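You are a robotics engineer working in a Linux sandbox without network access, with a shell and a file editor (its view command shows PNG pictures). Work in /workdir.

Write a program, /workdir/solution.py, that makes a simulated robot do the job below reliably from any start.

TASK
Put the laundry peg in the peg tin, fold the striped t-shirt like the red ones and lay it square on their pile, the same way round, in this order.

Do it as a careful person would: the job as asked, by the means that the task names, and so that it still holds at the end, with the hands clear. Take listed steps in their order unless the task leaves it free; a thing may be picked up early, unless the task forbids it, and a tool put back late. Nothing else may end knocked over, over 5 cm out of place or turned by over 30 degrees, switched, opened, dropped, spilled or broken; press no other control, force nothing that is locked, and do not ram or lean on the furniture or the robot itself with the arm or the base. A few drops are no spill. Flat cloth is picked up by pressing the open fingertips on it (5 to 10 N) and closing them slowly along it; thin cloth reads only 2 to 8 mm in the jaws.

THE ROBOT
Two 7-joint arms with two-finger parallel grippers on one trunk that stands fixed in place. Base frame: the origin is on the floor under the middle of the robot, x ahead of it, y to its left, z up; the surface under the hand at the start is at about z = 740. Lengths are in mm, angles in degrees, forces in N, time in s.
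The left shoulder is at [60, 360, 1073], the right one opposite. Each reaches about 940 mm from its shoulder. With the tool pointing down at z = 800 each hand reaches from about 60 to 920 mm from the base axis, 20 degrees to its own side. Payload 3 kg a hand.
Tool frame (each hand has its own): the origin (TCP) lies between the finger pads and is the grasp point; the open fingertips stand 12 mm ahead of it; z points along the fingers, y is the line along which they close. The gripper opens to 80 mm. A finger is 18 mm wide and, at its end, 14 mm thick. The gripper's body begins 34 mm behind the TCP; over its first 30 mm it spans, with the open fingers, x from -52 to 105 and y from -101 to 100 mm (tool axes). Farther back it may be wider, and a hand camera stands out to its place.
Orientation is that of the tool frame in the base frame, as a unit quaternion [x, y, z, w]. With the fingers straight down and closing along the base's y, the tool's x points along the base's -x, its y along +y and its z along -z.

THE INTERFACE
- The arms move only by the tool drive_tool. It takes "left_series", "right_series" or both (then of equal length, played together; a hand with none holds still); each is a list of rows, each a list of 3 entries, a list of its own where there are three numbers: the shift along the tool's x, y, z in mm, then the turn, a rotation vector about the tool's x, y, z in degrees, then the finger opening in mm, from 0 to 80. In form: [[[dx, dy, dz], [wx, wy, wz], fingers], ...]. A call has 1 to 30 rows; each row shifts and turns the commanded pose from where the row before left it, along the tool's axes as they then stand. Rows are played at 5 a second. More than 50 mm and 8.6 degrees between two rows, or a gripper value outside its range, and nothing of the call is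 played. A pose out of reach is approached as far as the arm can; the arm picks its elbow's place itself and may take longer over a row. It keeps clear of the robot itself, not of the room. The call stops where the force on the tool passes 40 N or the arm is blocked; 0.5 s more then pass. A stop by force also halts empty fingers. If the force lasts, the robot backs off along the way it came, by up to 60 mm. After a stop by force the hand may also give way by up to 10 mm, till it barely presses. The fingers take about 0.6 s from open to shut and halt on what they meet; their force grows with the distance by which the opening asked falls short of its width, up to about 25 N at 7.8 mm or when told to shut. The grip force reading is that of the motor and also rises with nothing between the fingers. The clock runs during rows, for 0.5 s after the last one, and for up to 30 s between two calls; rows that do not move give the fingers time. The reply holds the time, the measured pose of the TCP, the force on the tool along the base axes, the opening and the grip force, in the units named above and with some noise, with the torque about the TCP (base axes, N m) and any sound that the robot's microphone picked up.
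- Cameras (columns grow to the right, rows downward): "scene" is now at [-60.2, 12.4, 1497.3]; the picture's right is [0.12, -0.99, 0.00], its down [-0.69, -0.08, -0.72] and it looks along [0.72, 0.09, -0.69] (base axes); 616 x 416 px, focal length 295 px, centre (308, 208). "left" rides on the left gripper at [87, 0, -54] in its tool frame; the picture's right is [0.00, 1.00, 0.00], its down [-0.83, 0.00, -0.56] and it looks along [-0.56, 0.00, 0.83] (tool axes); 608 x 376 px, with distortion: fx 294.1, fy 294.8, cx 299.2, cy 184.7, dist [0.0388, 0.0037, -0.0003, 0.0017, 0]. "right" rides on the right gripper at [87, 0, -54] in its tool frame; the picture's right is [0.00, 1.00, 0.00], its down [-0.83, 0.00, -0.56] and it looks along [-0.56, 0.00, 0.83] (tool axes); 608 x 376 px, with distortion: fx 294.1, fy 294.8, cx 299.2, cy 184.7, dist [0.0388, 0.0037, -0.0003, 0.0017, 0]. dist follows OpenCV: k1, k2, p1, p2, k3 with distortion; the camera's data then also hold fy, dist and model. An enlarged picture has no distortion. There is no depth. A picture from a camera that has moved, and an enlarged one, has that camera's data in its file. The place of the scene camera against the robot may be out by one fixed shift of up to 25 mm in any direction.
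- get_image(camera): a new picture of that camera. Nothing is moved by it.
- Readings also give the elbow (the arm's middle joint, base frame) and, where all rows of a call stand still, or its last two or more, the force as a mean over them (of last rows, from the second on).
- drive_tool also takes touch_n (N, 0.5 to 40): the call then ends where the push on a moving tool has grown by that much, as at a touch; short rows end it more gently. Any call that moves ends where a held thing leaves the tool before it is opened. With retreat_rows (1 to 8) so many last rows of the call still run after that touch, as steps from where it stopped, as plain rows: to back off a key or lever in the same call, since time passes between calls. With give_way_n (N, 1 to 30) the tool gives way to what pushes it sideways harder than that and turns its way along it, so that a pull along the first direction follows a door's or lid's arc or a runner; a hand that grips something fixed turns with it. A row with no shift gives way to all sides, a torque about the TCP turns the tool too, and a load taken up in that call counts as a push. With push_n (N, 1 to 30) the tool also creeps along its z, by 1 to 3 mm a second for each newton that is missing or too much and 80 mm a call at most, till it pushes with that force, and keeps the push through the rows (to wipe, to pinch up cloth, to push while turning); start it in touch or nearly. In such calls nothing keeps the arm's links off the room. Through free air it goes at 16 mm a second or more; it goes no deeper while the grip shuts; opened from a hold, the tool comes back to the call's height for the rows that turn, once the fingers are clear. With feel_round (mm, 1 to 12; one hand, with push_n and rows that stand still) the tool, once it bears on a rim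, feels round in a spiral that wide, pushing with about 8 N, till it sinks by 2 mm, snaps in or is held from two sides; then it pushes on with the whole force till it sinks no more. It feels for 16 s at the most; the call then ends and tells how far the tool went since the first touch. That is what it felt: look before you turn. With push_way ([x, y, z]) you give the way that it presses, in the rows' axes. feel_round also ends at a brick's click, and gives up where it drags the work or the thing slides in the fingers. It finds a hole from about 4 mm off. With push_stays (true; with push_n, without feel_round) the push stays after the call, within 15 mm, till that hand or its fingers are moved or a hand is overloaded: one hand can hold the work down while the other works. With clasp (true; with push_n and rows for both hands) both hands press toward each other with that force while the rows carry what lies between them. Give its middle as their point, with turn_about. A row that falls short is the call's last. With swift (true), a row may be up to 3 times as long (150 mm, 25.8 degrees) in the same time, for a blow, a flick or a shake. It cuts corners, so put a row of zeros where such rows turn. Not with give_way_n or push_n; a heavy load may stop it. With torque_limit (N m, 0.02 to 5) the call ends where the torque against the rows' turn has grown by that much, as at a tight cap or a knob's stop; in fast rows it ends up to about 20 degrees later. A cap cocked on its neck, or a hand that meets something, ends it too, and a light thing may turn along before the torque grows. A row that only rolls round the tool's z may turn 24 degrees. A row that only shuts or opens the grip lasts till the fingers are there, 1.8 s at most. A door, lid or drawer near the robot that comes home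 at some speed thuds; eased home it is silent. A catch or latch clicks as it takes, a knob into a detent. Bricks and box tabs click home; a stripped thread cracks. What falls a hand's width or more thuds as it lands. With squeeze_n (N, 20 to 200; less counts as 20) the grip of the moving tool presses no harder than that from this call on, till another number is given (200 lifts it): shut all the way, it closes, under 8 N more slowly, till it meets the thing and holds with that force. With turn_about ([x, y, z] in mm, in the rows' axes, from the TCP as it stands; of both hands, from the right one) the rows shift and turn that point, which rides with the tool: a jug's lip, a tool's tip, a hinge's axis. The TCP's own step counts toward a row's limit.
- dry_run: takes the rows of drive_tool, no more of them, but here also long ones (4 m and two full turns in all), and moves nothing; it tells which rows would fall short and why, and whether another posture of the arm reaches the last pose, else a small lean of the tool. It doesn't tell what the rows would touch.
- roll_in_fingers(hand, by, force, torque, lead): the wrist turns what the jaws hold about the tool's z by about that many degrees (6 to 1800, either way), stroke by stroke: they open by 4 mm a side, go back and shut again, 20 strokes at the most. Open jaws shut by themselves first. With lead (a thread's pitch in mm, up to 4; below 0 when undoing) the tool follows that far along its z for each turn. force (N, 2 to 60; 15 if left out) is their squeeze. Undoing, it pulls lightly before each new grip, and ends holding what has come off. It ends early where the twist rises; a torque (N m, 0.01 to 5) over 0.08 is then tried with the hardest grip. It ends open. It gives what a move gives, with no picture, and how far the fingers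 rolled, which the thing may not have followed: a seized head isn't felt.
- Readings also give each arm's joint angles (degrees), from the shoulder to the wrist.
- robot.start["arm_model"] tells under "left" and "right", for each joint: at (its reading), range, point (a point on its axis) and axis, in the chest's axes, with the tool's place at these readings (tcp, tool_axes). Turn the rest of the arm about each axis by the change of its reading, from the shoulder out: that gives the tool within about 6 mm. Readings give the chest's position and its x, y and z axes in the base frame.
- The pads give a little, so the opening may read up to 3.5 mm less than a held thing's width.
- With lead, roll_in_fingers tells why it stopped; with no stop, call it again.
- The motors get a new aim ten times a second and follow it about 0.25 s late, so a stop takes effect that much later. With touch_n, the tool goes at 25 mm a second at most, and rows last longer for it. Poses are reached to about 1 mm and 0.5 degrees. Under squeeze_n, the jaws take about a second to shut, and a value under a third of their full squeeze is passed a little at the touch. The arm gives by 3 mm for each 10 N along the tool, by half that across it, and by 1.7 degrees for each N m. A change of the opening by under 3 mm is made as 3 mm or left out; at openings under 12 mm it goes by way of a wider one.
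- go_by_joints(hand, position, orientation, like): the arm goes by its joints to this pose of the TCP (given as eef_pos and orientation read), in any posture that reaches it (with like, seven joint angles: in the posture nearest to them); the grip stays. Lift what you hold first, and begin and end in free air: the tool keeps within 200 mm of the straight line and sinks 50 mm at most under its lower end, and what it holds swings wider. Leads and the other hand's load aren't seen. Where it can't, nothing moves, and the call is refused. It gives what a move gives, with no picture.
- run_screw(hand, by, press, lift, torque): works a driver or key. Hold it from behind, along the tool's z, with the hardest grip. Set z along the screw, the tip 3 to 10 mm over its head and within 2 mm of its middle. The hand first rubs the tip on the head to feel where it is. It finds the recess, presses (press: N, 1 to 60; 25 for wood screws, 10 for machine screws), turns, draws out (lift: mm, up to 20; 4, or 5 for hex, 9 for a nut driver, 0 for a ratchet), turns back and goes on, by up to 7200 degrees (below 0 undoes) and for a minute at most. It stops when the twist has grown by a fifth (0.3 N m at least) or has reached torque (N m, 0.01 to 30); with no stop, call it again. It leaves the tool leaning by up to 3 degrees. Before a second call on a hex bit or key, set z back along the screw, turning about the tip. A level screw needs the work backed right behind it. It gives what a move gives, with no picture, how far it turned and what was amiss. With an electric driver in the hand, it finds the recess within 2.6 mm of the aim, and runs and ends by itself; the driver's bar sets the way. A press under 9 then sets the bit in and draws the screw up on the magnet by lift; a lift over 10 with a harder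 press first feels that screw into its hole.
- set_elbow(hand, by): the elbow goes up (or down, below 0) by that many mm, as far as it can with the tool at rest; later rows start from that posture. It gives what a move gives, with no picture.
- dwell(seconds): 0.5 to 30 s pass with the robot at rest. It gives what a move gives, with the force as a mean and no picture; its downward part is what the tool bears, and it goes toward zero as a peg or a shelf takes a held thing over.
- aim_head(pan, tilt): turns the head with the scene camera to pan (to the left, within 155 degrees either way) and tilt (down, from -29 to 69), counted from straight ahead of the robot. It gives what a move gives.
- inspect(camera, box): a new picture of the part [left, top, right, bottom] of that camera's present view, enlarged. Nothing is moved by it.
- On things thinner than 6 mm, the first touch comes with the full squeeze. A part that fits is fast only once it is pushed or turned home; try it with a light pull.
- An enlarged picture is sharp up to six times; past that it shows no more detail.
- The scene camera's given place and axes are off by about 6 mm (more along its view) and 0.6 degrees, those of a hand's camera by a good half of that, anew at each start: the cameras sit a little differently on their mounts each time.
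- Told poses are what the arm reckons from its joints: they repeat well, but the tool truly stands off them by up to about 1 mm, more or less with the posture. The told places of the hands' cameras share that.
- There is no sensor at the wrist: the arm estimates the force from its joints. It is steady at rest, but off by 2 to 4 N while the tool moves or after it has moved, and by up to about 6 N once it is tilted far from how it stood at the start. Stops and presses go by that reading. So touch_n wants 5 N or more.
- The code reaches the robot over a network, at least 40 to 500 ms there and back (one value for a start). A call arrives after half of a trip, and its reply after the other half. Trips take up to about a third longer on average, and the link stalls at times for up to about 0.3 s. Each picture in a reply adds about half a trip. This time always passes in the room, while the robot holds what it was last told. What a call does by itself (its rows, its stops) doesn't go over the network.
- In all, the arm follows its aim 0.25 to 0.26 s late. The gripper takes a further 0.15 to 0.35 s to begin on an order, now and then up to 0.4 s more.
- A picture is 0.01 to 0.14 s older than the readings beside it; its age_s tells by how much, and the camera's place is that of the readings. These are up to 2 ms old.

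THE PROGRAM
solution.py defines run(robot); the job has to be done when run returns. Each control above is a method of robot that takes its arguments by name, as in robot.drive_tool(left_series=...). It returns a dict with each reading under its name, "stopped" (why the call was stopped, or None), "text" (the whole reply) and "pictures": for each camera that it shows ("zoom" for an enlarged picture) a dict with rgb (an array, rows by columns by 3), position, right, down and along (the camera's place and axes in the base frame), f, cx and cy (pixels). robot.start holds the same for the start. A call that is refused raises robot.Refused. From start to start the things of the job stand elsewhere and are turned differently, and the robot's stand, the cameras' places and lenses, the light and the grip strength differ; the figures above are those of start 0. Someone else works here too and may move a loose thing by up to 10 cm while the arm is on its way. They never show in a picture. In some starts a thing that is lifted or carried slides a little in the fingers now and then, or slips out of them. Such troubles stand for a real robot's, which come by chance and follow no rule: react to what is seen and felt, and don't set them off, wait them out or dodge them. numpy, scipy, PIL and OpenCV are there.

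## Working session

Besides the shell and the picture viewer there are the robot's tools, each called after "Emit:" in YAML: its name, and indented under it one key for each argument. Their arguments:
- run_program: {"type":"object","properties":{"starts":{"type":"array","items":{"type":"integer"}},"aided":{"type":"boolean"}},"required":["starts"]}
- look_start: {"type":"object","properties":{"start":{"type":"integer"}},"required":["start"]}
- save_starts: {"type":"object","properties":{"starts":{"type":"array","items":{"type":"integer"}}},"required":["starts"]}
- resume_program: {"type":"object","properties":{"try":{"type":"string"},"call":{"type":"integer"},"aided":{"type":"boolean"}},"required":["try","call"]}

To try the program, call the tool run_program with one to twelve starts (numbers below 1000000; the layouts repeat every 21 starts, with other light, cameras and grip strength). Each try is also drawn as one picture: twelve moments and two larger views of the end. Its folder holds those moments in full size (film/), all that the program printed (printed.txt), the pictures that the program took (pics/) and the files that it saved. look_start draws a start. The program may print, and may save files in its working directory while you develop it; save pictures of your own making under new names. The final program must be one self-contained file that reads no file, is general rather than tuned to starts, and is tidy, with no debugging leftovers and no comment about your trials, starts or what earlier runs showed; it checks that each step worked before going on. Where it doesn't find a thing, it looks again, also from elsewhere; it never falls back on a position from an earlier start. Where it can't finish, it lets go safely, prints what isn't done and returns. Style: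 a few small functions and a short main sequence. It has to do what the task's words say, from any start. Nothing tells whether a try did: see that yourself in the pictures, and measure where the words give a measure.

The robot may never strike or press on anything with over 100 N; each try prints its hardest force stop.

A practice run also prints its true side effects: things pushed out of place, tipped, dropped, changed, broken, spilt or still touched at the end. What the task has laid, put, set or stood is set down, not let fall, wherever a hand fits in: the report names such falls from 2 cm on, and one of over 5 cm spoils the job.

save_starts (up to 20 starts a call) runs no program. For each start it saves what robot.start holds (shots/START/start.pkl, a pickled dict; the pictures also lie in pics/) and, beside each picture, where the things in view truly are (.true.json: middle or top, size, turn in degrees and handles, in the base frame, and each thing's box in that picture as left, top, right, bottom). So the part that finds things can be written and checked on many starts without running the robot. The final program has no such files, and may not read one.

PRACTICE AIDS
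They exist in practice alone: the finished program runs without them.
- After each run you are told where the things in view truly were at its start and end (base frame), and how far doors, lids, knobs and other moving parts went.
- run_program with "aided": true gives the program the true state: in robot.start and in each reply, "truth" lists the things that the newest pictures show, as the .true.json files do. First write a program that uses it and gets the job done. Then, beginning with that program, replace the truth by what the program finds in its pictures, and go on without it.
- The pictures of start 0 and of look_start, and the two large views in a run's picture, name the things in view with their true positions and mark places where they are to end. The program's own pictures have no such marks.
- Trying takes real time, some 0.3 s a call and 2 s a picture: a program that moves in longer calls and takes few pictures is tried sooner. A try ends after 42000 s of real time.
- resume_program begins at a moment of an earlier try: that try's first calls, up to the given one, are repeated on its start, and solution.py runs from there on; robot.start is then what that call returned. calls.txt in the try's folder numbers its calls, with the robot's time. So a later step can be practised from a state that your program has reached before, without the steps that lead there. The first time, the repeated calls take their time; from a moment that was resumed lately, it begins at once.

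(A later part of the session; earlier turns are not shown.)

```bash
cd /workdir; wc -l src/*.py dev/x.py; cat src/a_head.py src/b_see.py
```

```text
   54 src/a_head.py
  309 src/b_see.py
  191 src/c_move.py
  651 src/d_job.py
   43 dev/x.py
 1248 total
"""Put the peg in the tin, then fold the striped t-shirt and lay it on the pile of red ones.

Lengths are in mm and angles in degrees, in the robot's base frame. Places on the shirt are
given as (u, v): u across from its centre line, v from the hem toward the collar.
"""
from collections import namedtuple

import cv2
import numpy as np
from scipy.spatial.transform import Rotation

TABLE = 740.0                      # height of the table top
TIPS = 12.0                        # the fingertips stand this far ahead of the TCP
SIDE = {'left': 1, 'right': -1}
OTHER = {'left': 'right', 'right': 'left'}
CAMERA = np.array([87.0, 0.0, -54.0])
HALF_OUTLINE = [(0, 0), (160, 0), (158, 252), (203, 246), (247, 325), (147, 385), (45, 424), (0, 412)]
OUTLINE = np.array(HALF_OUTLINE + [(-u, v) for u, v in HALF_OUTLINE[-2:0:-1]], float)
LENGTH, YOKE = 424.0, 320.0        # the shirt is plain from the yoke to the collar
CORNERS = {'hem': np.array([160.0, 0.0]), 'sleeve': np.array([247.0, 325.0])}
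POINTING = {'hem': np.array([0.707, -0.707]), 'sleeve': np.array([0.975, 0.222])}
FOLDED = (229.0, 189.0)            # length and width of a folded shirt
PILE_TOP = TABLE + 42
GRIPS = {'hem': np.array([137.0, 18.0]), 'sleeve': np.array([175.0, 348.0])}      # where one side is held
CREASE = 90.0                      # the u at which the sides are folded in
APART = 150.0                      # how near to each other the hands can work
MISFIT = 0.43                      # a picture of the hanging shirt that is explained worse isn't trusted
PATIENCE = 1000.0                  # seconds after which nothing is begun anew


class Trouble(Exception):
    """A step did not work."""


class Slip(Trouble):
    """A hand that should hold something is empty."""


def unit(v):
    return np.asarray(v, float) / (np.linalg.norm(v) + 1e-9)


def heading(v):
    return np.degrees(np.arctan2(v[1], v[0]))


def way(angle):
    return np.array([np.cos(np.radians(angle)), np.sin(np.radians(angle))])


def wrap(angle, period=360):
    return (angle + period / 2) % period - period / 2


# ---------------------------------------------------------------- seeing

def project(picture, points):
    d = np.asarray(points, float) - picture['position']
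    depth = np.maximum(d @ picture['along'], 1.0)
    x, y = d @ picture['right'] / depth, d @ picture['down'] / depth
    if 'dist' in picture:
        k1, k2, p1, p2, _ = picture['dist']
        r2 = x * x + y * y
        gain = 1 + k1 * r2 + k2 * r2 * r2
        x, y = (x * gain + 2 * p1 * x * y + p2 * (r2 + 2 * x * x),
                y * gain + p1 * (r2 + 2 * y * y) + 2 * p2 * x * y)
    return picture['cx'] + picture['f'] * x, picture['cy'] + picture.get('fy', picture['f']) * y


def disc(size):
    return cv2.getStructuringElement(cv2.MORPH_ELLIPSE, (size, size))


def morph(mask, how, size):
    return cv2.morphologyEx(mask.astype(np.uint8), how, disc(size)) > 0


def blur(image, sigma):
    return cv2.GaussianBlur(image.astype(np.float32), (0, 0), sigma)


def distance_to(view, mask):
    return np.minimum(cv2.distanceTransform((~mask).astype(np.uint8), cv2.DIST_L2, 3), 9999) * view.res


class View:
    """A picture redrawn on a level plane (or on an upright one, with x as the height), and its colours."""

    def __init__(self, picture, low, high, level, res=2.0, upright=False):
        self.low, self.res, self.level, self.eye = np.array(low, float), res, level, np.array(picture['position'])
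        self.x, self.y = np.meshgrid(np.arange(low[0], high[0], res), np.arange(low[1], high[1], res), indexing='ij')
        plane = [self.x, self.y, np.full_like(self.x, level)]
        col, row = project(picture, np.stack(plane[::-1] if upright else plane, -1))
        rows, cols = picture['rgb'].shape[:2]
        self.seen = (col > 1) & (col < cols - 2) & (row > 1) & (row < rows - 2)
        if 'dist' in picture:
            self.seen &= (row < 258) | (np.abs(col - 300) < 70)       # the open fingers hide the rest
        self.rgb = cv2.remap(picture['rgb'], col.astype(np.float32), row.astype(np.float32), cv2.INTER_LINEAR)
        bright = np.log(blur(self.rgb, 1.2 / res) + 4)
        red, blue = bright[..., 0] - bright[..., 1], bright[..., 2] - bright[..., 1]
        wood = self.seen & (blue < -0.3) & (red < 0.33)
        if wood.sum() < 200:
            raise Trouble('the table is not in view')
        red, blue = red - np.median(red[wood]), blue - np.median(blue[wood])
        self.light = bright[..., 1]
        self.table = self.seen & (blue < 0.12) & (np.abs(red) < 0.12)
        self.red = self.seen & (blue > 0.2) & (red > 0.3)
        self.top = self.seen & self.hull(morph(self.table | self.red, cv2.MORPH_OPEN, self.size(24)))
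        x, y = self.points(self.top | morph(self.table, cv2.MORPH_OPEN, self.size(14))).T
        near = upright | ((self.x < x.max() + 60) & (self.y > y.min() - 60) & (self.y < y.max() + 60))
        self.cloth = self.seen & near & (blue > 0.29) & (red < -0.045) & (red > -0.42)
        self.blue = self.top & (blue > 0.5) & (red < -0.42)
        self.beige = self.top & (blue > 0.14) & (blue < 0.42) & (red > -0.07) & (red < 0.13)

    def hull(self, mask):
        corners = [cv2.findNonZero(blob.astype(np.uint8)) for blob in self.blobs(mask, 6000)]
        if not corners:
            raise Trouble('the table is not in view')
        return cv2.fillConvexPoly(np.zeros(mask.shape, np.uint8), cv2.convexHull(np.vstack(corners)), 1) > 0

    def points(self, mask):
        return np.stack([self.x[mask], self.y[mask]], -1)

    def pixels(self, points):
        return (np.asarray(points) - self.low) / self.res

    def at(self, image, points):
        index = np.clip(np.rint(self.pixels(points)).astype(int), 0, np.array(image.shape[:2]) - 1)
        return image[index[..., 0], index[..., 1]]

    def footprint(self, mask, below):
        """What is left of a thick thing's mask without its sides, which reach this far below the view's level."""
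        gain = (self.eye[2] - self.level) / (self.eye[2] - self.level + below)
        return mask & self.at(mask, self.eye[:2] + gain * (np.stack([self.x, self.y], -1) - self.eye[:2]))

    def size(self, mm):
        return int(mm / self.res) // 2 * 2 + 1

    def blobs(self, mask, least):
        """The mask's connected parts of at least this area, the largest first, with their holes filled."""
        contours, _ = cv2.findContours(mask.astype(np.uint8), cv2.RETR_EXTERNAL, cv2.CHAIN_APPROX_SIMPLE)
        contours = sorted(contours, key=cv2.contourArea, reverse=True)
        return [cv2.drawContours(np.zeros(mask.shape, np.uint8), [c], -1, 1, -1) > 0
                for c in contours if cv2.contourArea(c) * self.res ** 2 >= least]

    def shirt(self, allowed=True):
        mask = self.cloth & allowed & ~morph(self.blue, cv2.MORPH_DILATE, self.size(8))
        mask = morph(morph(mask, cv2.MORPH_CLOSE, self.size(6)), cv2.MORPH_OPEN, self.size(10))
        stripes = np.abs(self.stripes(mask)) > 0.5
        found = [b for b in self.blobs(mask, 1500) if (b & stripes).sum() > 0.15 * b.sum()]
        if not found:
            raise Trouble('the striped t-shirt is not in view')
        return found[0]

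    def stripes(self, mask):
        """Per pixel a complex number: 0 on plain cloth, else of size 1 at twice the heading across the stripes."""
        inner = morph(mask, cv2.MORPH_ERODE, self.size(10))
        along_x, along_y = np.gradient(blur(self.light, 2 / self.res), self.res)
        twice = inner * (along_x + 1j * along_y) ** 2
        sigma = 9 / self.res
        mean = (blur(twice.real, sigma) + 1j * blur(twice.imag, sigma)) / (blur(inner, sigma) + 0.05)
        return mask * mean / np.maximum(np.abs(mean), 0.0008)


Box = namedtuple('Box', 'centre length width angle')


def box_round(points):
    """The smallest rectangle round the points; angle is the heading of its long side."""
    centre, (a, b), angle = cv2.minAreaRect(points.astype(np.float32))
    return Box(np.array(centre), max(a, b), min(a, b), wrap(angle if a >= b else angle + 90, 180))


def larger_things(view):
    return morph(view.cloth & ~view.beige, cv2.MORPH_OPEN, view.size(14)) | view.red | view.blue


def find_peg(view):
    mask = view.beige & ~morph(larger_things(view), cv2.MORPH_DILATE, view.size(8))
    mask = morph(morph(mask, cv2.MORPH_CLOSE, view.size(7)), cv2.MORPH_OPEN, view.size(7))
    for blob in view.blobs(mask, 400):
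        box = box_round(view.points(blob))
        rim = morph(blob, cv2.MORPH_DILATE, view.size(24)) & ~morph(blob, cv2.MORPH_DILATE, view.size(10))
        if 55 < box.length < 115 and box.width < 42 and view.table[rim & view.top].mean() > 0.5:
            return box
    return None


def find_box(view, mask, length, width):
    """The patch of this colour that has about this size."""
    for blob in view.blobs(morph(mask, cv2.MORPH_CLOSE, view.size(8)), 0.5 * length * width):
        box = box_round(view.points(blob))
        if box.length < length + 90 and box.width < width + 90:
            return box
    return None


def find_edge(view):
    """How far ahead the table begins."""
    return float(np.percentile([view.x[column.argmax(), 0] for column in view.top.T if column.any()], 30))


class Lie:
    """How the flat shirt lies: where its hem's middle is and which way its collar points."""

    def __init__(self, origin, angle):
        self.origin, self.angle = np.array(origin, float), angle
        self.axes = np.array([way(angle - 90), way(angle)])
        self.far = 1.0 if self.axes[0, 0] > 0 else -1.0       # the sign of u on the side away from the robot

    def place(self, own):
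        return self.origin + np.asarray(own, float) @ self.axes

    def own(self, points):
        return (np.asarray(points) - self.origin) @ self.axes.T


def along_outline(corners, step=6.0):
    """Points along a chain of corners, and the unit normals there."""
    points, normals = [], []
    for a, b in zip(corners, corners[1:]):
        a, b = np.array(a, float), np.array(b, float)
        for share in np.arange(step / 2, np.linalg.norm(b - a), step):
            points.append(a + share * unit(b - a))
            normals.append(unit([b[1] - a[1], a[0] - b[0]]))
    return np.array(points), np.array(normals)


def rim_of(view, mask):
    """The mask's outline, where it is really seen against something else."""
    hidden = morph(~view.top, cv2.MORPH_DILATE, 5)
    return mask & ~morph(mask, cv2.MORPH_ERODE, 3) & ~hidden


def corner_lie(points, lie, part):
    """How the shirt lies, judging by its far hem corner or sleeve tip alone; lie is a rough guess."""
    out = POINTING[part] * [lie.far, 1] @ lie.axes
    tip = points[np.argmax(points @ out)]
    inner = points[np.linalg.norm(points - tip, axis=1) < 70].mean(0)
    angle = lie.angle + np.clip(wrap(heading(tip - inner) - heading(out)), -25, 25)
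    return Lie(tip + 3 * out - Lie((0, 0), angle).place(CORNERS[part] * [lie.far, 1]), angle)


def flatness(view, mask, lies):
    """How much of the far half's outline is where it should be, going by its two corners."""
    far = lies['hem'].far
    own = np.array([corner * [far, 1] for corner in CORNERS.values()])
    seen = np.array([lies[part].place(corner) for part, corner in zip(CORNERS, own)])
    angle = 90 + heading(seen[1] - seen[0]) - heading(own[1] - own[0])
    lie = Lie(seen.mean(0) - Lie((0, 0), angle).place(own.mean(0)), wrap(angle))
    outline = lie.place(along_outline(HALF_OUTLINE[:-1])[0] * [far, 1])
    return np.mean(view.at(distance_to(view, rim_of(view, mask)), outline) < 14)


def near_crease(points, guess):
    """How the shirt lies, judging by its folded near side, and by how much that crease is crooked."""
    u, v = (guess.own(points) * [-guess.far, 1]).T
    rows = np.arange(40, 390, 20)
    edge = [u[np.abs(v - row) < 10].max(initial=0) for row in rows]
    line = np.polyfit(rows, edge, 1)
    hem, collar = (guess.place([guess.far * (CREASE + 3 - np.polyval(line, row)), row]) for row in (0, LENGTH))
    lie = Lie(hem, heading(collar - hem))
    u, v = lie.own(points).T
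    start = np.percentile(v[u * lie.far < 20], 0.7)
    return Lie(lie.place([0, start]), lie.angle), np.abs(np.polyval(line, rows) - edge).max()


def outline_of(points, angle):
    """The rectangle round the partly folded shirt, whose length runs about this way."""
    lie = Lie((0, 0), angle + wrap(box_round(points).angle - angle, 90))
    low, high = np.percentile(lie.own(points), [0.3, 99.7], axis=0)
    return Box(lie.place((low + high) / 2), *(high - low)[::-1], lie.angle)


def collar_heading(view, box):
    """Which end of the pile has the collar: its seam is dark and its neck is cut in."""
    u, v = Lie(box.centre, box.angle).own(np.stack([view.x, view.y], -1)).transpose(2, 0, 1)
    dark = np.maximum(0, blur(view.light, 7) - blur(view.light, 1))
    signs = [dark[(np.abs(u) < 40) & (np.abs(end * v - 58) < 24)].mean()
             + 0.02 * np.mean(~view.red[(np.abs(u) < 30) & (np.abs(end * v - box.length / 2 + 8) < 5)]) for end in (1, -1)]
    return wrap(box.angle + 180 * (signs[1] > signs[0]))


def overhang(packet, pile):
    """The most by which a corner of the folded shirt's outline is off the pile's edges."""
    signs = np.array([(1, 1), (1, -1), (-1, 1), (-1, -1)]) / 2
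    corners = Lie(packet.centre, packet.angle).place(signs * [packet.width, packet.length])
    return np.abs(Lie(pile.centre, pile.angle).own(corners) - signs * FOLDED[::-1]).max()


def shows_heart(view, mask):
    return any(blob.sum() * view.res ** 2 < 2500 for blob in view.blobs(view.red & mask, 100))


def farthest_tip(points, direction, inset=40, near=None):
    """A place to pinch just inside the part that reaches farthest in this direction, near a given place if any."""
    reach = points @ unit(direction)
    if near is not None:
        gaps = points - near
        reach -= 0.008 * (gaps @ way(heading(direction) + 90)) ** 2 + 999 * (np.linalg.norm(gaps, axis=1) > 110)
    return points[np.linalg.norm(points - points[np.argmax(reach)], axis=1) < inset].mean(0)


def pattern_at(own):
    """What the shirt has at these (u, v): 0 nothing, 1 stripes, 2 plain cloth."""
    pattern = cv2.fillPoly(np.zeros((400, 400), np.uint8), [np.rint(OUTLINE[:, ::-1] / 5 + 200).astype(np.int32)], 1)
    index = np.clip(np.rint(own / 5 + 200).astype(int), 0, 399)
    return pattern[index[..., 0], index[..., 1]] * (1 + (own[..., 1] > YOKE))


class Hang:
    """The shirt as it hangs taut between the hands, doubled over the line from one grip to the other.

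    Places on it are (s, d): s from the left hand toward the right one, d down from that line.
    """

    def __init__(self, view, left, span):
        mask, self.span = view.shirt(), span
        self.grid = np.stack(np.meshgrid(np.arange(10, span, 14.0), np.arange(40, 450, 14.0)), -1).reshape(-1, 2)
        pixels = left[[2, 1]] - self.grid[:, ::-1]
        self.stripes = view.at(view.stripes(mask), pixels)
        self.filled = view.at(mask, pixels)
        self.seen = self.filled & (view.at(view.top, pixels) | (np.abs(self.stripes) > 0.6))      # the wall is plain too
        self.front = shows_heart(view, mask)
        rim, normals = along_outline(np.vstack([OUTLINE, OUTLINE[:1]]), 25)
        spots = np.vstack([rim - 12 * normals, (rim - 55 * normals)[::2]])
        pairs = np.array([(a, b) for a in spots[spots[:, 0] > 0] for b in spots])
        nudges = (np.indices((3, 3, 3, 3)).reshape(4, -1).T - 1).reshape(-1, 2, 2)
        for step in (12, 6, 0):
            pairs = pairs[np.abs(np.linalg.norm(pairs[:, 0] - pairs[:, 1], axis=1) - min(0.93 * span, 490)) < 35]
            misfits = self.misfits(pairs)
            pairs = (pairs[np.argsort(misfits)[:5], None] + step * nudges).reshape(-1, 2, 2)
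        self.misfit, self.ends = misfits.min(), pairs[0]
        self.grips = dict(zip(SIDE, self.ends))
        self.depth = self.grid[self.seen, 1].max()

    def own(self, ends, places, side):
        """The (u, v) that hang at these places, on one side of the line."""
        start, run = ends[..., 0, None, :], ends[..., 1, None, :] - ends[..., 0, None, :]
        across = side * run[..., ::-1] * [1, -1] * self.span / (run ** 2).sum(-1, keepdims=True)
        return start + places[:, :1] / self.span * run + places[:, 1:] * across

    def misfits(self, pairs):
        """For each pair of grips, the share of the picture that it doesn't explain."""
        kinds, costs = [], []
        for side in (1, -1):
            kinds.append(pattern_at(self.own(pairs, self.grid, side)))
            run = (pairs[:, 1] - pairs[:, 0]) @ [-side, 1j]
            expected = (kinds[-1] == 1) * (run / np.abs(run))[:, None] ** 2
            costs.append(np.where(self.filled, 0.5 * np.abs(self.stripes - expected), 0.7))
        totals = [np.where(kinds[a] > 0, costs[a], np.where(kinds[b] > 0, costs[b], self.seen)).sum(1)
                  for a, b in ((0, 1), (1, 0))]
        return np.minimum(*totals) / max(self.seen.sum(), 1)

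    def place(self, own):
        run = self.ends[1] - self.ends[0]
        across, along = Lie(self.ends[0], heading(run)).own(own)
        stretch = self.span / np.linalg.norm(run)
        return np.array([along * stretch, abs(across) / stretch])

    def layers(self, places):
        return sum((pattern_at(self.own(self.ends, places, side)) > 0).astype(int) for side in (1, -1))
```

```bash
cd /workdir; cat src/c_move.py
```

```text
# ---------------------------------------------------------------- moving

Aim = namedtuple('Aim', 'place turn opening', defaults=[None])


def shoulder(hand):
    return np.array([60.0, 360.0 * SIDE[hand], 1073.0])


def outward(hand, place):
    return heading(np.asarray(place)[:2] - shoulder(hand)[:2])


def tilt(lean, toward):
    return Rotation.from_rotvec(lean * np.append(way(toward - 90), 0), degrees=True)


def upright(yaw, lean=0.0, toward=0.0):
    """Fingers down and closing across the heading yaw, then leant with their tips toward another heading."""
    return tilt(lean, toward) * Rotation.from_euler('z', yaw, degrees=True) * Rotation.from_quat([0, 1, 0, 0])


def stretch(hand, aim):
    """How far the wrist is from the shoulder; the arm is straight at about 715."""
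    fingers = aim.turn.apply([0, 0, 1])
    d = aim.place - 207 * fingers - shoulder(hand)
    return np.hypot(d @ fingers, np.linalg.norm(d - (d @ fingers) * fingers) - 88)


def first_in_reach(hand, aims, limit):
    aims = list(aims)
    return next((a for a in aims if stretch(hand, a) < limit), None) or min(aims, key=lambda a: stretch(hand, a))


def in_air(hand, place, yaw, opening=None, most=75):
    """The hand at this place, leaning outward no more than the reach asks for."""
    place = np.array(place, float)
    return first_in_reach(hand, (Aim(place, upright(yaw, lean, outward(hand, place)), opening)
                                 for lean in range(0, most + 1, 3)), 690)


def on_table(hand, spot, yaw):
    """The hand with both fingertips level on the table: it turns off the yaw asked if leaning isn't enough."""
    place, out = np.append(spot, TABLE + TIPS), outward(hand, spot)
    yaws = [out + np.clip(wrap(yaw - out), -limit, limit) for limit in range(180, -1, -10)]
    return first_in_reach(hand, (Aim(place, upright(yaw, lean, yaw + np.clip(wrap(out - yaw), -10, 10)))
                                 for yaw in yaws for lean in range(0, 21, 2)), 704)


def side_by_side(far, places):
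    """Both hands close together, leaning away from each other; the far one has its camera toward the other."""
    near = OTHER[far]
    axis = heading(places[far] - places[near])
    duck = np.clip((places[near][2] - 830) / 5, 0, 15)          # the near wrist has to pass under the far arm
    leans = {far: [(apart, 0) for apart in range(-20, 0, 2)] + [(0, lean) for lean in range(0, 76, 2)],
             near: [(20, lean) for lean in np.arange(duck, 76, 2)]}
    return {hand: first_in_reach(hand, (Aim(places[hand], tilt(lean, outward(hand, places[hand])) * upright(yaw, apart, yaw))
                                        for apart, lean in leans[hand]), 702)
            for hand, yaw in ((far, axis), (near, axis + 30 * SIDE[far]))}


def farthest_x(hand, y, radius):
    return shoulder(hand)[0] + np.sqrt(radius ** 2 - (y - shoulder(hand)[1]) ** 2)


def raised(aim, by, opening=None):
    return Aim(aim.place + [0, 0, by], aim.turn, opening)


def looking_at(hand, spot, height, yaw=0.0):
    """The hand with its camera this high over the table and looking down at the spot."""
    def aim(lean):
        turn = upright(yaw, -lean, yaw)
        ray = turn.apply([-0.40, 0, 0.92])
        return Aim(np.append(spot, TABLE) + ray * height / ray[2] - turn.apply(CAMERA), turn, 80)
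    return first_in_reach(hand, map(aim, np.arange(min(15, (height - 170) / 20), -31, -3)), 690)


class Arms:
    def __init__(self, robot):
        self.robot, self.readings = robot, dict(robot.start)
        self.opening = {hand: 80.0 for hand in SIDE}
        self.camera = robot.start['pictures']['scene']
        self.newest = 'left'           # the hand that pinched last

    def call(self, control, **arguments):
        reply = getattr(self.robot, control)(**arguments)
        self.readings.update(reply)
        return reply

    def now(self, hand):
        return Aim(np.array(self.readings[hand + '_eef_pos']), Rotation.from_quat(self.readings[hand + '_orientation']))

    def width(self, hand):
        return self.readings[hand + '_width']

    def holds(self, hand):
        return self.opening[hand] == 0 and self.width(hand) > 0.9 and self.readings[hand + '_grasp_force'] > 1.2

    def late(self):
        return self.readings['time_s'] > PATIENCE

    def holding(self):
        return [hand for hand in SIDE if self.holds(hand)]

    def move(self, paths, step=47.0, rest=0, **options):
        """Take the hands together through their aims. Returns whether a touch that was asked for ended it."""
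        paths = {hand: [path] if isinstance(path, Aim) else path for hand, path in paths.items()}
        at, rows = {hand: self.now(hand) for hand in paths}, {hand: [] for hand in paths}
        swing = 17.0 if step > 50 else 8.4
        for leg in range(max(map(len, paths.values()))):
            to = {hand: path[min(leg, len(path) - 1)] for hand, path in paths.items()}
            shift = {hand: to[hand].place - at[hand].place for hand in paths}
            turn = {hand: (at[hand].turn.inv() * to[hand].turn).as_rotvec(degrees=True) for hand in paths}
            count = int(max(max(np.linalg.norm(shift[h]) / step, np.linalg.norm(turn[h]) / swing) for h in paths)) + 1
            for hand in paths:
                if to[hand].opening is not None:
                    self.opening[hand] = float(to[hand].opening)
                for row in range(count):
                    axes = at[hand].turn * Rotation.from_rotvec(turn[hand] * row / count, degrees=True)
                    rows[hand].append([axes.inv().apply(shift[hand] / count).tolist(),
                                       (turn[hand] / count).tolist(), self.opening[hand]])
            at = to
        for hand in paths:
            rows[hand] += [[[0, 0, 0], [0, 0, 0], self.opening[hand]]] * rest
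        if step > 50:
            options['swift'] = True
        for first in range(0, len(rows[next(iter(rows))]), 30):
            stopped = self.call('drive_tool', **{h + '_series': r[first:first + 30] for h, r in rows.items()},
                                **options)['stopped']
            if stopped and 'touch_n' in options and 'asked' in stopped:
                return True
            if stopped:
                raise (Slip if 'held thing left' in stopped else Trouble)(stopped)
        return False

    def travel(self, paths):
        """A brisk move through free air."""
        self.move(paths, step=95.0, rest=1)

    def carry(self, paths, **options):
        """A move that checks that every hand that was shut still holds something afterwards."""
        touched = self.move(paths, **options)
        if any(self.opening[hand] == 0 and not self.holds(hand) for hand in paths):
            raise Slip('it slipped out of the fingers')
        return touched

    def pinch(self, aims, opening, height, inward=None):
        """Press the open fingertips on cloth that is this high at most, and shut them along it.

        At an edge, the finger that is farther inward stays where it is. A hand that misses tries once more.
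        """
        inward = {hand: np.append(inward[hand] if inward else (0, 0), 0) for hand in aims}
        for approach in ((65, 65, 25, 0), (20, 20, 0)):
            self.move({hand: [raised(aim, height + z, opening) for z in approach] for hand, aim in aims.items()}, step=95)
            paths = {hand: [self.now(hand)] * (3 + int(height / 2.6)) for hand in aims}
            self.move({hand: path + [Aim(path[0].place + opening / 2 * inward[hand], path[0].turn, 0)]
                       for hand, path in paths.items()}, push_n=7)
            if not all(map(self.holds, aims)):
                self.call('dwell', seconds=0.5)
            self.newest = list(aims)[-1]
            aims = {hand: aim._replace(place=aim.place + 4 * inward[hand]) for hand, aim in aims.items() if not self.holds(hand)}
            opening += 10
            if not aims:
                return
        raise Slip('the fingers took no cloth')

    def unwind(self, hand, aim):
        """Go there with the elbow up again, if it has drifted to where it gets in the other arm's way."""
        if np.abs(self.readings[hand + '_joint angles'][2:5:2]).max() > 25:
            try:
                self.call('go_by_joints', hand=hand, position=aim.place.tolist(), orientation=aim.turn.as_quat().tolist(),
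                          like=[-26, -35, 0, 150, 0, 60, -26])
            except self.robot.Refused:
                pass

    def picture(self, camera):
        return self.call('get_image', camera=camera)['pictures'][camera]

    def turn_head(self, pan, tilt):
        self.call('aim_head', pan=pan, tilt=tilt)
        self.camera = self.picture('scene')

    def scene(self, corners):
        """The scene camera's enlarged picture of the room between these points."""
        col, row = project(self.camera, corners)
        rows, cols = self.camera['rgb'].shape[:2]
        box = np.clip([col.min(), row.min(), col.max(), row.max()], 0, [cols, rows] * 2)
        return self.call('inspect', camera='scene', box=box.astype(int).tolist())['pictures']['zoom']
```

```bash
cd /workdir; sed -n 1,420p src/d_job.py
```

```text
# ---------------------------------------------------------------- the table

class Table:
    """Where things are: the near edge, the tin, the pile and the free stretch between them."""

    def __init__(self, arms):
        self.tin = self.pile = self.home = None
        park(arms)
        for pan in (0, -25, 25):
            arms.turn_head(pan, 44)
            view = survey(arms)
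            self.tin = self.tin or find_box(view, view.blue, 125, 85)
            self.pile = self.pile or find_box(view, view.red, *FOLDED)
            if self.tin and self.pile:
                break
        else:
            raise Trouble('the tin or the pile is not in view')
        if pan:
            arms.turn_head(0, 44)
        self.edge = find_edge(view) + 35
        self.middle = self.free_middle()
        self.edge = find_edge(look_down(arms, self))

    def room(self):
        """The least and the most y at which the shirt's middle leaves room for it on both sides."""
        side = np.abs(way(self.pile.angle)) @ FOLDED[::-1] / 2
        return self.pile.centre[1] + side + 255, self.tin.centre[1] - 273

    def free_middle(self, wish=None):
        low, high = self.room()
        wish = np.clip((low + high) / 2, -80, 0) if wish is None else wish
        return float(np.clip(wish, low, high)) if low < high else (low + high) / 2

    def height_under(self, aims, least):
        """How high things may stand where the hands come down."""
        near = [np.all(np.abs(Lie(box.centre, box.angle).own(aim.place[:2])) < [box.width / 2 + 42, box.length / 2 + 42])
                for box in (self.tin, self.pile) for aim in aims.values()]
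        return 56 if any(near) else least

    @property
    def near_hand(self):
        return 'left' if self.middle > 0 else 'right'


def park(arms):
    aims = {hand: in_air(hand, [380, 520 * SIDE[hand], 1100], 0, 80) for hand in SIDE}
    arms.travel(aims)
    for hand, aim in aims.items():
        arms.unwind(hand, aim)


def aside(table, hand, opening=80):
    return in_air(hand, [470, np.clip(table.middle + 450 * SIDE[hand], -520, 520), 1020], -45 * SIDE[hand], opening)


def survey(arms):
    picture = arms.scene([[x, y, TABLE] for x in (470, 1050) for y in (-760, 620)])
    return View(picture, (440, -800), (1080, 620), TABLE + 15, 2.5)


def look_at(arms, hand, spot, height, level, yaw=0.0, half=(220, 240), others=None):
    arms.travel({hand: looking_at(hand, spot, height, yaw), **(others or {})})
    return View(arms.picture(hand), np.subtract(spot, half), np.add(spot, half), level, 2.0 if height > 260 else 1.5)


def look_down(arms, table, height=530, level=TABLE + 5):
    """The whole free stretch from above."""
    hand = table.near_hand
    return look_at(arms, hand, (table.edge + 0.32 * height, table.middle), height, level, half=(0.6 * height, 400),
                   others={OTHER[hand]: aside(table, OTHER[hand])})


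def rise(arms, hands, by=110):
    """Let go and take the hands straight up."""
    arms.move({hand: [raised(arms.now(hand), 0, min(80, arms.width(hand) + 28)), raised(arms.now(hand), by)]
               for hand in hands})


def let_go(arms, table):
    """Bring whatever is still held down on the free stretch, and open."""
    held = arms.holding()
    free = [hand for hand in SIDE if hand not in held]
    if free:
        rise(arms, free, 60)
        arms.travel({hand: aside(table, hand) for hand in free})
    if held:
        apart = 110 * (len(held) - 1)
        spots = {hand: [table.edge + 140, table.middle + apart * SIDE[hand]] for hand in held}
        heights = (max(900, arms.now(held[0]).place[2]), TABLE + 60)
        arms.move({hand: [in_air(hand, spots[hand] + [z], -60 * SIDE[hand]) for z in heights] for hand in held})
        rise(arms, held)


# ---------------------------------------------------------------- the peg

def along(hand, box):
    """The yaw at which the fingers close across the box's length."""
    out = outward(hand, box.centre)
    return out + wrap(box.angle - out, 180)


def free_spot(view, table):
    """A place on the table that both hands reach, well clear of everything."""
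    room = distance_to(view, morph(larger_things(view), cv2.MORPH_OPEN, 3))
    spots = view.points(view.x > table.edge + 45)
    reach = np.maximum(*(np.linalg.norm(spots - shoulder(hand)[:2], axis=1) + 15 * SIDE[hand] for hand in SIDE))
    return spots[np.argmax(np.minimum(view.at(room, spots), 120) - 0.05 * reach - 999 * (reach > 775))]


def pick_peg(arms, table, hand, peg):
    """Returns False, with the peg untouched, if the fingers would land on the shirt."""
    for height in (290, 170):
        view = look_at(arms, hand, peg.centre, height, TABLE + 12, along(hand, peg),
                       others={OTHER[hand]: aside(table, OTHER[hand])})
        peg = find_peg(view)
        if peg is None:
            raise Trouble('the peg is not where it was')
    if view.at(distance_to(view, larger_things(view) & view.cloth), peg.centre + np.outer([-30, 30], way(peg.angle + 90))).min() < 10:
        return False
    grasp = in_air(hand, np.append(peg.centre, TABLE + TIPS + 4), along(hand, peg), most=18)
    arms.move({hand: raised(grasp, 28, 46)})
    arms.move({hand: grasp}, touch_n=8)
    arms.carry({hand: [raised(arms.now(hand), 0, 0), raised(grasp, 30), raised(grasp, 115)]})
    return True


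def set_peg_down(arms, hand, spot, floor, yaw):
    aim = in_air(hand, np.append(spot, floor + TIPS + 4), yaw, most=9)
    arms.carry({hand: raised(aim, 40)})
    arms.carry({hand: aim}, touch_n=6)
    arms.move({hand: [raised(arms.now(hand), 0, arms.width(hand) + 14), raised(aim, 100)]})


def peg_in_tin(arms, table):
    view = look_at(arms, 'left', table.tin.centre, 220, TABLE + 14, along('left', table.tin))
    tin = find_box(view, view.blue, 125, 85)
    if tin is None:
        return False
    table.tin = tin
    inside = morph(view.hull(view.blue | (np.hypot(view.x - tin.centre[0], view.y - tin.centre[1]) < 45)),
                   cv2.MORPH_ERODE, view.size(12))
    return morph(inside & ~view.blue, cv2.MORPH_OPEN, view.size(6)).sum() * view.res ** 2 > 450


def bring_peg_to_tin(arms, table):
    hand = 'left'
    for height in (130, 60):
        yaw = along(hand, table.tin)
        arms.carry({hand: in_air(hand, np.append(table.tin.centre - 0.4 * height * way(yaw), TABLE + 50 + height), yaw)},
                   rest=1)
        view = View(arms.picture(hand), table.tin.centre - 220, table.tin.centre + 220, TABLE + 33, 1.5)
        table.tin = find_box(view, view.blue, 125, 85) or table.tin
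    set_peg_down(arms, hand, table.tin.centre, TABLE + 4, along(hand, table.tin))


def put_peg_in_tin(arms, table):
    """Only the left hand reaches the tin: the right one brings it a peg that lies too far off."""
    for attempt in range(7):
        try:
            park(arms)
            view = survey(arms)
            peg = find_peg(view) or find_peg(look_down(arms, table))
            if peg is None and peg_in_tin(arms, table):
                return
            hand = 'left' if peg and np.linalg.norm(peg.centre - shoulder('left')[:2]) < 775 else 'right'
            if peg is None or not pick_peg(arms, table, hand, peg):
                move_shirt(arms, table, table.middle + (120 if attempt % 2 == 0 else -100))
            elif hand == 'right':
                spot = free_spot(view, table)
                arms.carry({hand: in_air(hand, np.append(spot, TABLE + 130), 60)})
                set_peg_down(arms, hand, spot, TABLE, 60)
            else:
                bring_peg_to_tin(arms, table)
                if peg_in_tin(arms, table):
                    return
        except Trouble as trouble:
            print('peg:', trouble)
            let_go(arms, table)
    raise Trouble('the peg is not in the tin')


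def move_shirt(arms, table, y):
    """Lift the shirt off whatever it covers, and let it down in a heap at this y."""
    hand, x = pinch_corner(arms, table), table.edge + 165
    places = [arms.now(hand).place + [0, 0, 200], [x, y, 1270], [x, y, TABLE + 70]]
    arms.carry({hand: [in_air(hand, place, facing(hand)) for place in places]})
    rise(arms, [hand])


# ---------------------------------------------------------------- opening the shirt

def facing(hand):
    """The yaw at which two hands hold a sheet between them, their cameras outward."""
    return -90.0 * SIDE[hand]


def pinch_at(arms, table, hand, spot, yaw, opening=32, height=10):
    aims = {hand: on_table(hand, spot, yaw)}
    arms.pinch(aims, opening, table.height_under(aims, height))


def pinch_corner(arms, table):
    """Take the shirt by the corner that sticks out at its near left."""
    view = look_down(arms, table)
    clear_of_tin = np.hypot(view.x - table.tin.centre[0], view.y - table.tin.centre[1]) > 115
    tip = farthest_tip(view.points(view.shirt(clear_of_tin & (view.x > table.edge))), way(120), 36)
    hand = 'right' if np.linalg.norm(tip - shoulder('right')[:2]) < 805 else 'left'
    arms.travel({OTHER[hand]: aside(table, OTHER[hand])})
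    pinch_at(arms, table, hand, tip, 30 if hand == 'right' else -60, 36, 20)
    return hand


def take_far_corner(arms, table, keeper):
    """Let the shirt hang from one hand, draw it out on the table, and pinch the trailing corner with the other."""
    hand, side, x = OTHER[keeper], SIDE[keeper], table.edge + 135
    places = [np.append(arms.now(keeper).place[:2], max(arms.now(keeper).place[2], TABLE + 145)),
              [x, table.middle - 60 * side, 1300]]
    arms.carry({keeper: [in_air(keeper, place, facing(keeper)) for place in places], hand: aside(table, hand)}, step=70)
    places = [[x, table.middle - 150 * side, 1270], [x, table.middle + 270 * side, 885]]
    arms.carry({keeper: [in_air(keeper, place, facing(keeper)) for place in places]})
    view = look_at(arms, hand, (x, table.middle - 50 * side), 340, TABLE + 5, facing(hand), half=(200, 290))
    pinch_at(arms, table, hand, farthest_tip(view.points(view.shirt(view.x > table.edge)), [0, -side], 30), facing(hand))


def sheet(table, x, height, span):
    return {hand: in_air(hand, [x, table.middle + SIDE[hand] * span / 2, TABLE + height], facing(hand)) for hand in SIDE}


def span_of(arms):
    return np.linalg.norm(arms.now('left').place - arms.now('right').place)


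def hang_taut(arms, table):
    """Lift the shirt with both hands, draw it taut and see how it hangs."""
    x, height = table.edge + 150, 475
    aims = sheet(table, x, height, max(span_of(arms) - 5, 270))
    arms.carry({hand: [raised(arms.now(hand), 70), aim] for hand, aim in aims.items()})
    arms.carry(sheet(table, x, height, 560), step=10, touch_n=5)
    span = span_of(arms)
    low, high = (TABLE, table.middle - span / 2 - 100), (TABLE + height - 20, table.middle + span / 2 + 100)
    picture = arms.scene([[x, y, z] for z in (low[0], high[0] + 60) for y in (low[1], high[1])])
    return Hang(View(picture, low, high, x, 2.5, upright=True), arms.now('left').place, span)


TAKES = [('hem', (148, 7), (0.7, -0.7), 0),             # places on the rim to move a hand to: the part, its (u, v),
         ('sleeve', (186, 358), (0.57, 0.82), 0),       # the way out of the cloth, and how much worse it serves
         ('sleeve', (140, 384), (0.43, 0.9), 30),
         ('sleeve', (100, 399), (0.36, 0.93), 70)]


def nearest_grip(own):
    """Which part of the shirt this (u, v) is nearest to, on which side, and how near."""
    side = np.sign(own[0]) or 1.0
    gaps = {part: np.linalg.norm(own * [side, 1] - grip) for part, grip in GRIPS.items()}
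    part = min(gaps, key=gaps.get)
    return part, side, gaps[part]


def sleeve_hand(hang):
    """The hand that has the sleeve, if the shirt hangs by a sleeve and the hem corner on the same side."""
    parts, sides, gaps = zip(*map(nearest_grip, hang.ends))
    near = [gap < 80 or (abs(u) > 75 and v > 360) for gap, (u, v) in zip(gaps, hang.ends)]
    if parts[0] != parts[1] and sides[0] == sides[1] and all(near):
        return 'left' if parts[0] == 'sleeve' else 'right'
    return None


def next_grip(hang):
    """The hand that keeps its hold, and the free-hanging (s, d) for the other, with the way out of the cloth there."""
    options = []
    ring = 20 * way(np.arange(0, 360, 45)).T
    for keeper, at in (('left', 0), ('right', hang.span)):
        kept, kept_side, gap = nearest_grip(hang.grips[keeper])
        for (part, own, out, worse), side in ((take, side) for take in TAKES for side in (1, -1)):
            place, beyond = (hang.place((own + mm * np.array(out)) * [side, 1]) for mm in (0, 20))
            if place[1] > 130 and abs(place[0] - at) > 130 and hang.layers(place + ring).max() < 2:
                cost = worse + (gap if kept == 'hem' else 30 + 3 * gap) + 150 * (part == kept or side != kept_side)
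                options.append((cost, keeper, place, beyond - place))
    return min(options, key=lambda option: option[0])[1:] if options else None


def regrip(arms, table, hang, keeper, place, out):
    """Lay the hanging part on the table, trailing toward the robot, and move one hand to this place on it."""
    hand, span = OTHER[keeper], hang.span - 25
    x = min(table.edge + max(hang.depth, place[1] + 30), *(farthest_x(h, table.middle + SIDE[h] * span / 2, 860) for h in SIDE))
    start, end = sheet(table, x - hang.depth - 25, hang.depth + 25, span), sheet(table, x, 85, span)
    arms.carry({h: [start[h], end[h]] for h in SIDE})
    rise(arms, [hand], 60)
    expected = np.array([x + 45 - place[1], table.middle + span * (0.5 - place[0] / hang.span)])
    view = look_at(arms, hand, (table.edge + 110, expected[1]), 340, TABLE + 5, facing(hand), half=(190, 260))
    spot = farthest_tip(view.points(view.shirt(view.x > table.edge)), -out[::-1], 34, expected)
    spot[0] = max(spot[0], table.edge + 22)
    pinch_at(arms, table, hand, spot, heading(arms.now(keeper).place[:2] - spot))


def change_grip(arms, table, hang):
    """Move one hand to a better place on the shirt, or just give up the older grip if none is in sight."""
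    choice = next_grip(hang) if hang.misfit < MISFIT else None
    if choice:
        regrip(arms, table, hang, *choice)
    else:
        hand = OTHER[arms.newest]
        arms.move({hand: raised(arms.now(hand), 0, 40)}, rest=2)


def hold_one_side(arms, table):
    """Take the shirt up and change grips till it hangs by one side. Returns how it hangs and the number of changes."""
    changes = 0
    while not arms.late():
        held = arms.holding()
        try:
            if not held:
                pinch_corner(arms, table)
            elif len(held) == 1:
                take_far_corner(arms, table, held[0])
            else:
                hang = hang_taut(arms, table)
                if hang.misfit < MISFIT and sleeve_hand(hang):
                    return hang, changes
                change_grip(arms, table, hang)
        except Slip:
            free_empty_hands(arms)
        changes += 1
    raise Trouble('the shirt does not come to lie flat')


def free_empty_hands(arms):
    empty = [hand for hand in SIDE if not arms.holds(hand)]
    if empty:
        rise(arms, empty, 70)


# ---------------------------------------------------------------- folding

def in_turn(*aims):
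    return {hand: [both[hand] for both in aims] for hand in aims[0]}


def fold_over(arms, creases, reaches, heights, pose):
    """Carry the held edge over the crease and let go.

    For each hand: a point of the crease, the way on from it, and the height of the cloth on which the edge lands.
    """
    def aims(ahead, up, beyond=0, lift=0, opening=None):
        places = {hand: np.append(creases[hand] + ahead * reach + (beyond - 0.8 * heights[hand] * (up == 0)) * unit(reach),
                                  TABLE + TIPS + heights[hand] + up * np.linalg.norm(reach) + lift)
                  for hand, reach in reaches.items()}
        return {hand: aim._replace(opening=opening) for hand, aim in pose(places, up == 0).items()}
    gap = 17 + max(map(arms.width, SIDE))
    arms.carry(in_turn(aims(-1, 0.03), aims(-0.6, 0.52), aims(0, 0.8), aims(0.55, 0.55), aims(1, 0, 0, 4)), step=35)
    arms.move(in_turn(*[aims(1, 0, 0, 0, gap)] * 3, aims(1, 0, 26), aims(1, 0, 34, 100)), step=35)


def fold_side(arms, lie, grips, side):
    """Fold the side that is held at these (u, v) over onto the shirt. The far sleeve lands on the near one."""
    inward, turn = -side * lie.axes[0], wrap(lie.angle - 90, 180)

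    def pose(places, down):
        return {hand: Aim(place, upright(facing(hand) + turn, -14, heading(inward))) if down
                else in_air(hand, place, facing(hand) + turn, most=20) for hand, place in places.items()}
    fold_over(arms, {hand: lie.place([side * CREASE, v]) for hand, (_, v) in grips.items()},
              {hand: (u - CREASE) * inward for hand, (u, _) in grips.items()},
              {hand: 27 if side == lie.far and v > LENGTH / 2 else 14 for hand, (_, v) in grips.items()}, pose)


JAW = 40.0                         # the opening for taking an edge


def lay_across(arms, table, hang, exact):
    """Lay the shirt down toward the robot and fold the side that is held back over it."""
    sleeve = sleeve_hand(hang)
    side, hem = SIDE[sleeve], OTHER[sleeve]
    u = {hand: GRIPS[part][0] if exact else np.clip(abs(hang.grips[hand][0]), 120, CORNERS[part][0] - 20)
         for hand, part in ((hem, 'hem'), (sleeve, 'sleeve'))}
    run = np.sqrt((span_of(arms) - 14) ** 2 - (u[sleeve] - u[hem]) ** 2)
    grips = {hem: (u[hem], GRIPS['hem'][1]), sleeve: (u[sleeve], GRIPS['hem'][1] + run)}
    y = table.free_middle(30 * side - 20) - side * LENGTH / 2
    far = min(farthest_x(hand, y + side * v, 895) for hand, (_, v) in grips.items())
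    x = min(table.edge + CREASE + 20, far - 240,
            farthest_x(sleeve, y + side * GRIPS['sleeve'][1], 832) - GRIPS['sleeve'][0] - JAW / 2)
    lie, paths = Lie((x, y), 90 * side), {}
    for hand, (u, v) in grips.items():
        end = np.append(lie.place([-lie.far * (u - 6), v]), TABLE + TIPS + 20)
        top = np.array([min(far, x + 285), end[1], TABLE + TIPS + 262 + u])
        paths[hand] = [in_air(hand, place, facing(hand)) for place in (top, top, top, (top + end) / 2, end)]
    arms.carry(paths)
    fold_side(arms, lie, grips, -lie.far)
    return lie


def pinch_far_side(arms, table, points, lies):
    """Take the far edge by the sleeve and by the hem. Returns the part that each hand has."""
    sleeve = 'left' if lies['sleeve'].axes[1, 1] > 0 else 'right'
    parts, aims, inward = {sleeve: 'sleeve', OTHER[sleeve]: 'hem'}, {}, {}
    for hand, part in parts.items():
        lie = lies[part]
        u, v = (GRIPS[part] + [JAW / 2, 0]) * [lie.far, 1]
        if part == 'sleeve':
            own = lie.own(points)
            v = min(v + 4, own[np.abs(own[:, 0] - u) < 5, 1].max(initial=v) - 15)
        x, y = lie.place([u, v])
        aims[hand] = on_table(hand, [min(x, farthest_x(hand, y, 835)), y], facing(hand) + wrap(lie.angle - 90, 180))
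        inward[hand] = -lie.far * lie.axes[0]
    arms.pinch(aims, JAW, table.height_under(aims, 10), inward)
    return parts


def lies_true(lie, lies):
    """Whether the far corners are where the near crease says they should be."""
    hem, sleeve = (lie.own(lies[part].place(corner * [lie.far, 1])) * [lie.far, 1] - corner for part, corner in CORNERS.items())
    return np.all(np.abs(hem) < [30, 35]) and np.all(np.abs(sleeve + [9, 10]) < [36, 50])


def fold_sides(arms, table):
    """Turn the shirt over till it lies flat on its front, and fold both sides in. Returns the collar's heading."""
    while True:
        hang, changes = hold_one_side(arms, table)
        exact = changes == 0 and max(nearest_grip(own)[2] for own in hang.ends) < 50
        try:
            guess = lay_across(arms, table, hang, exact)
```

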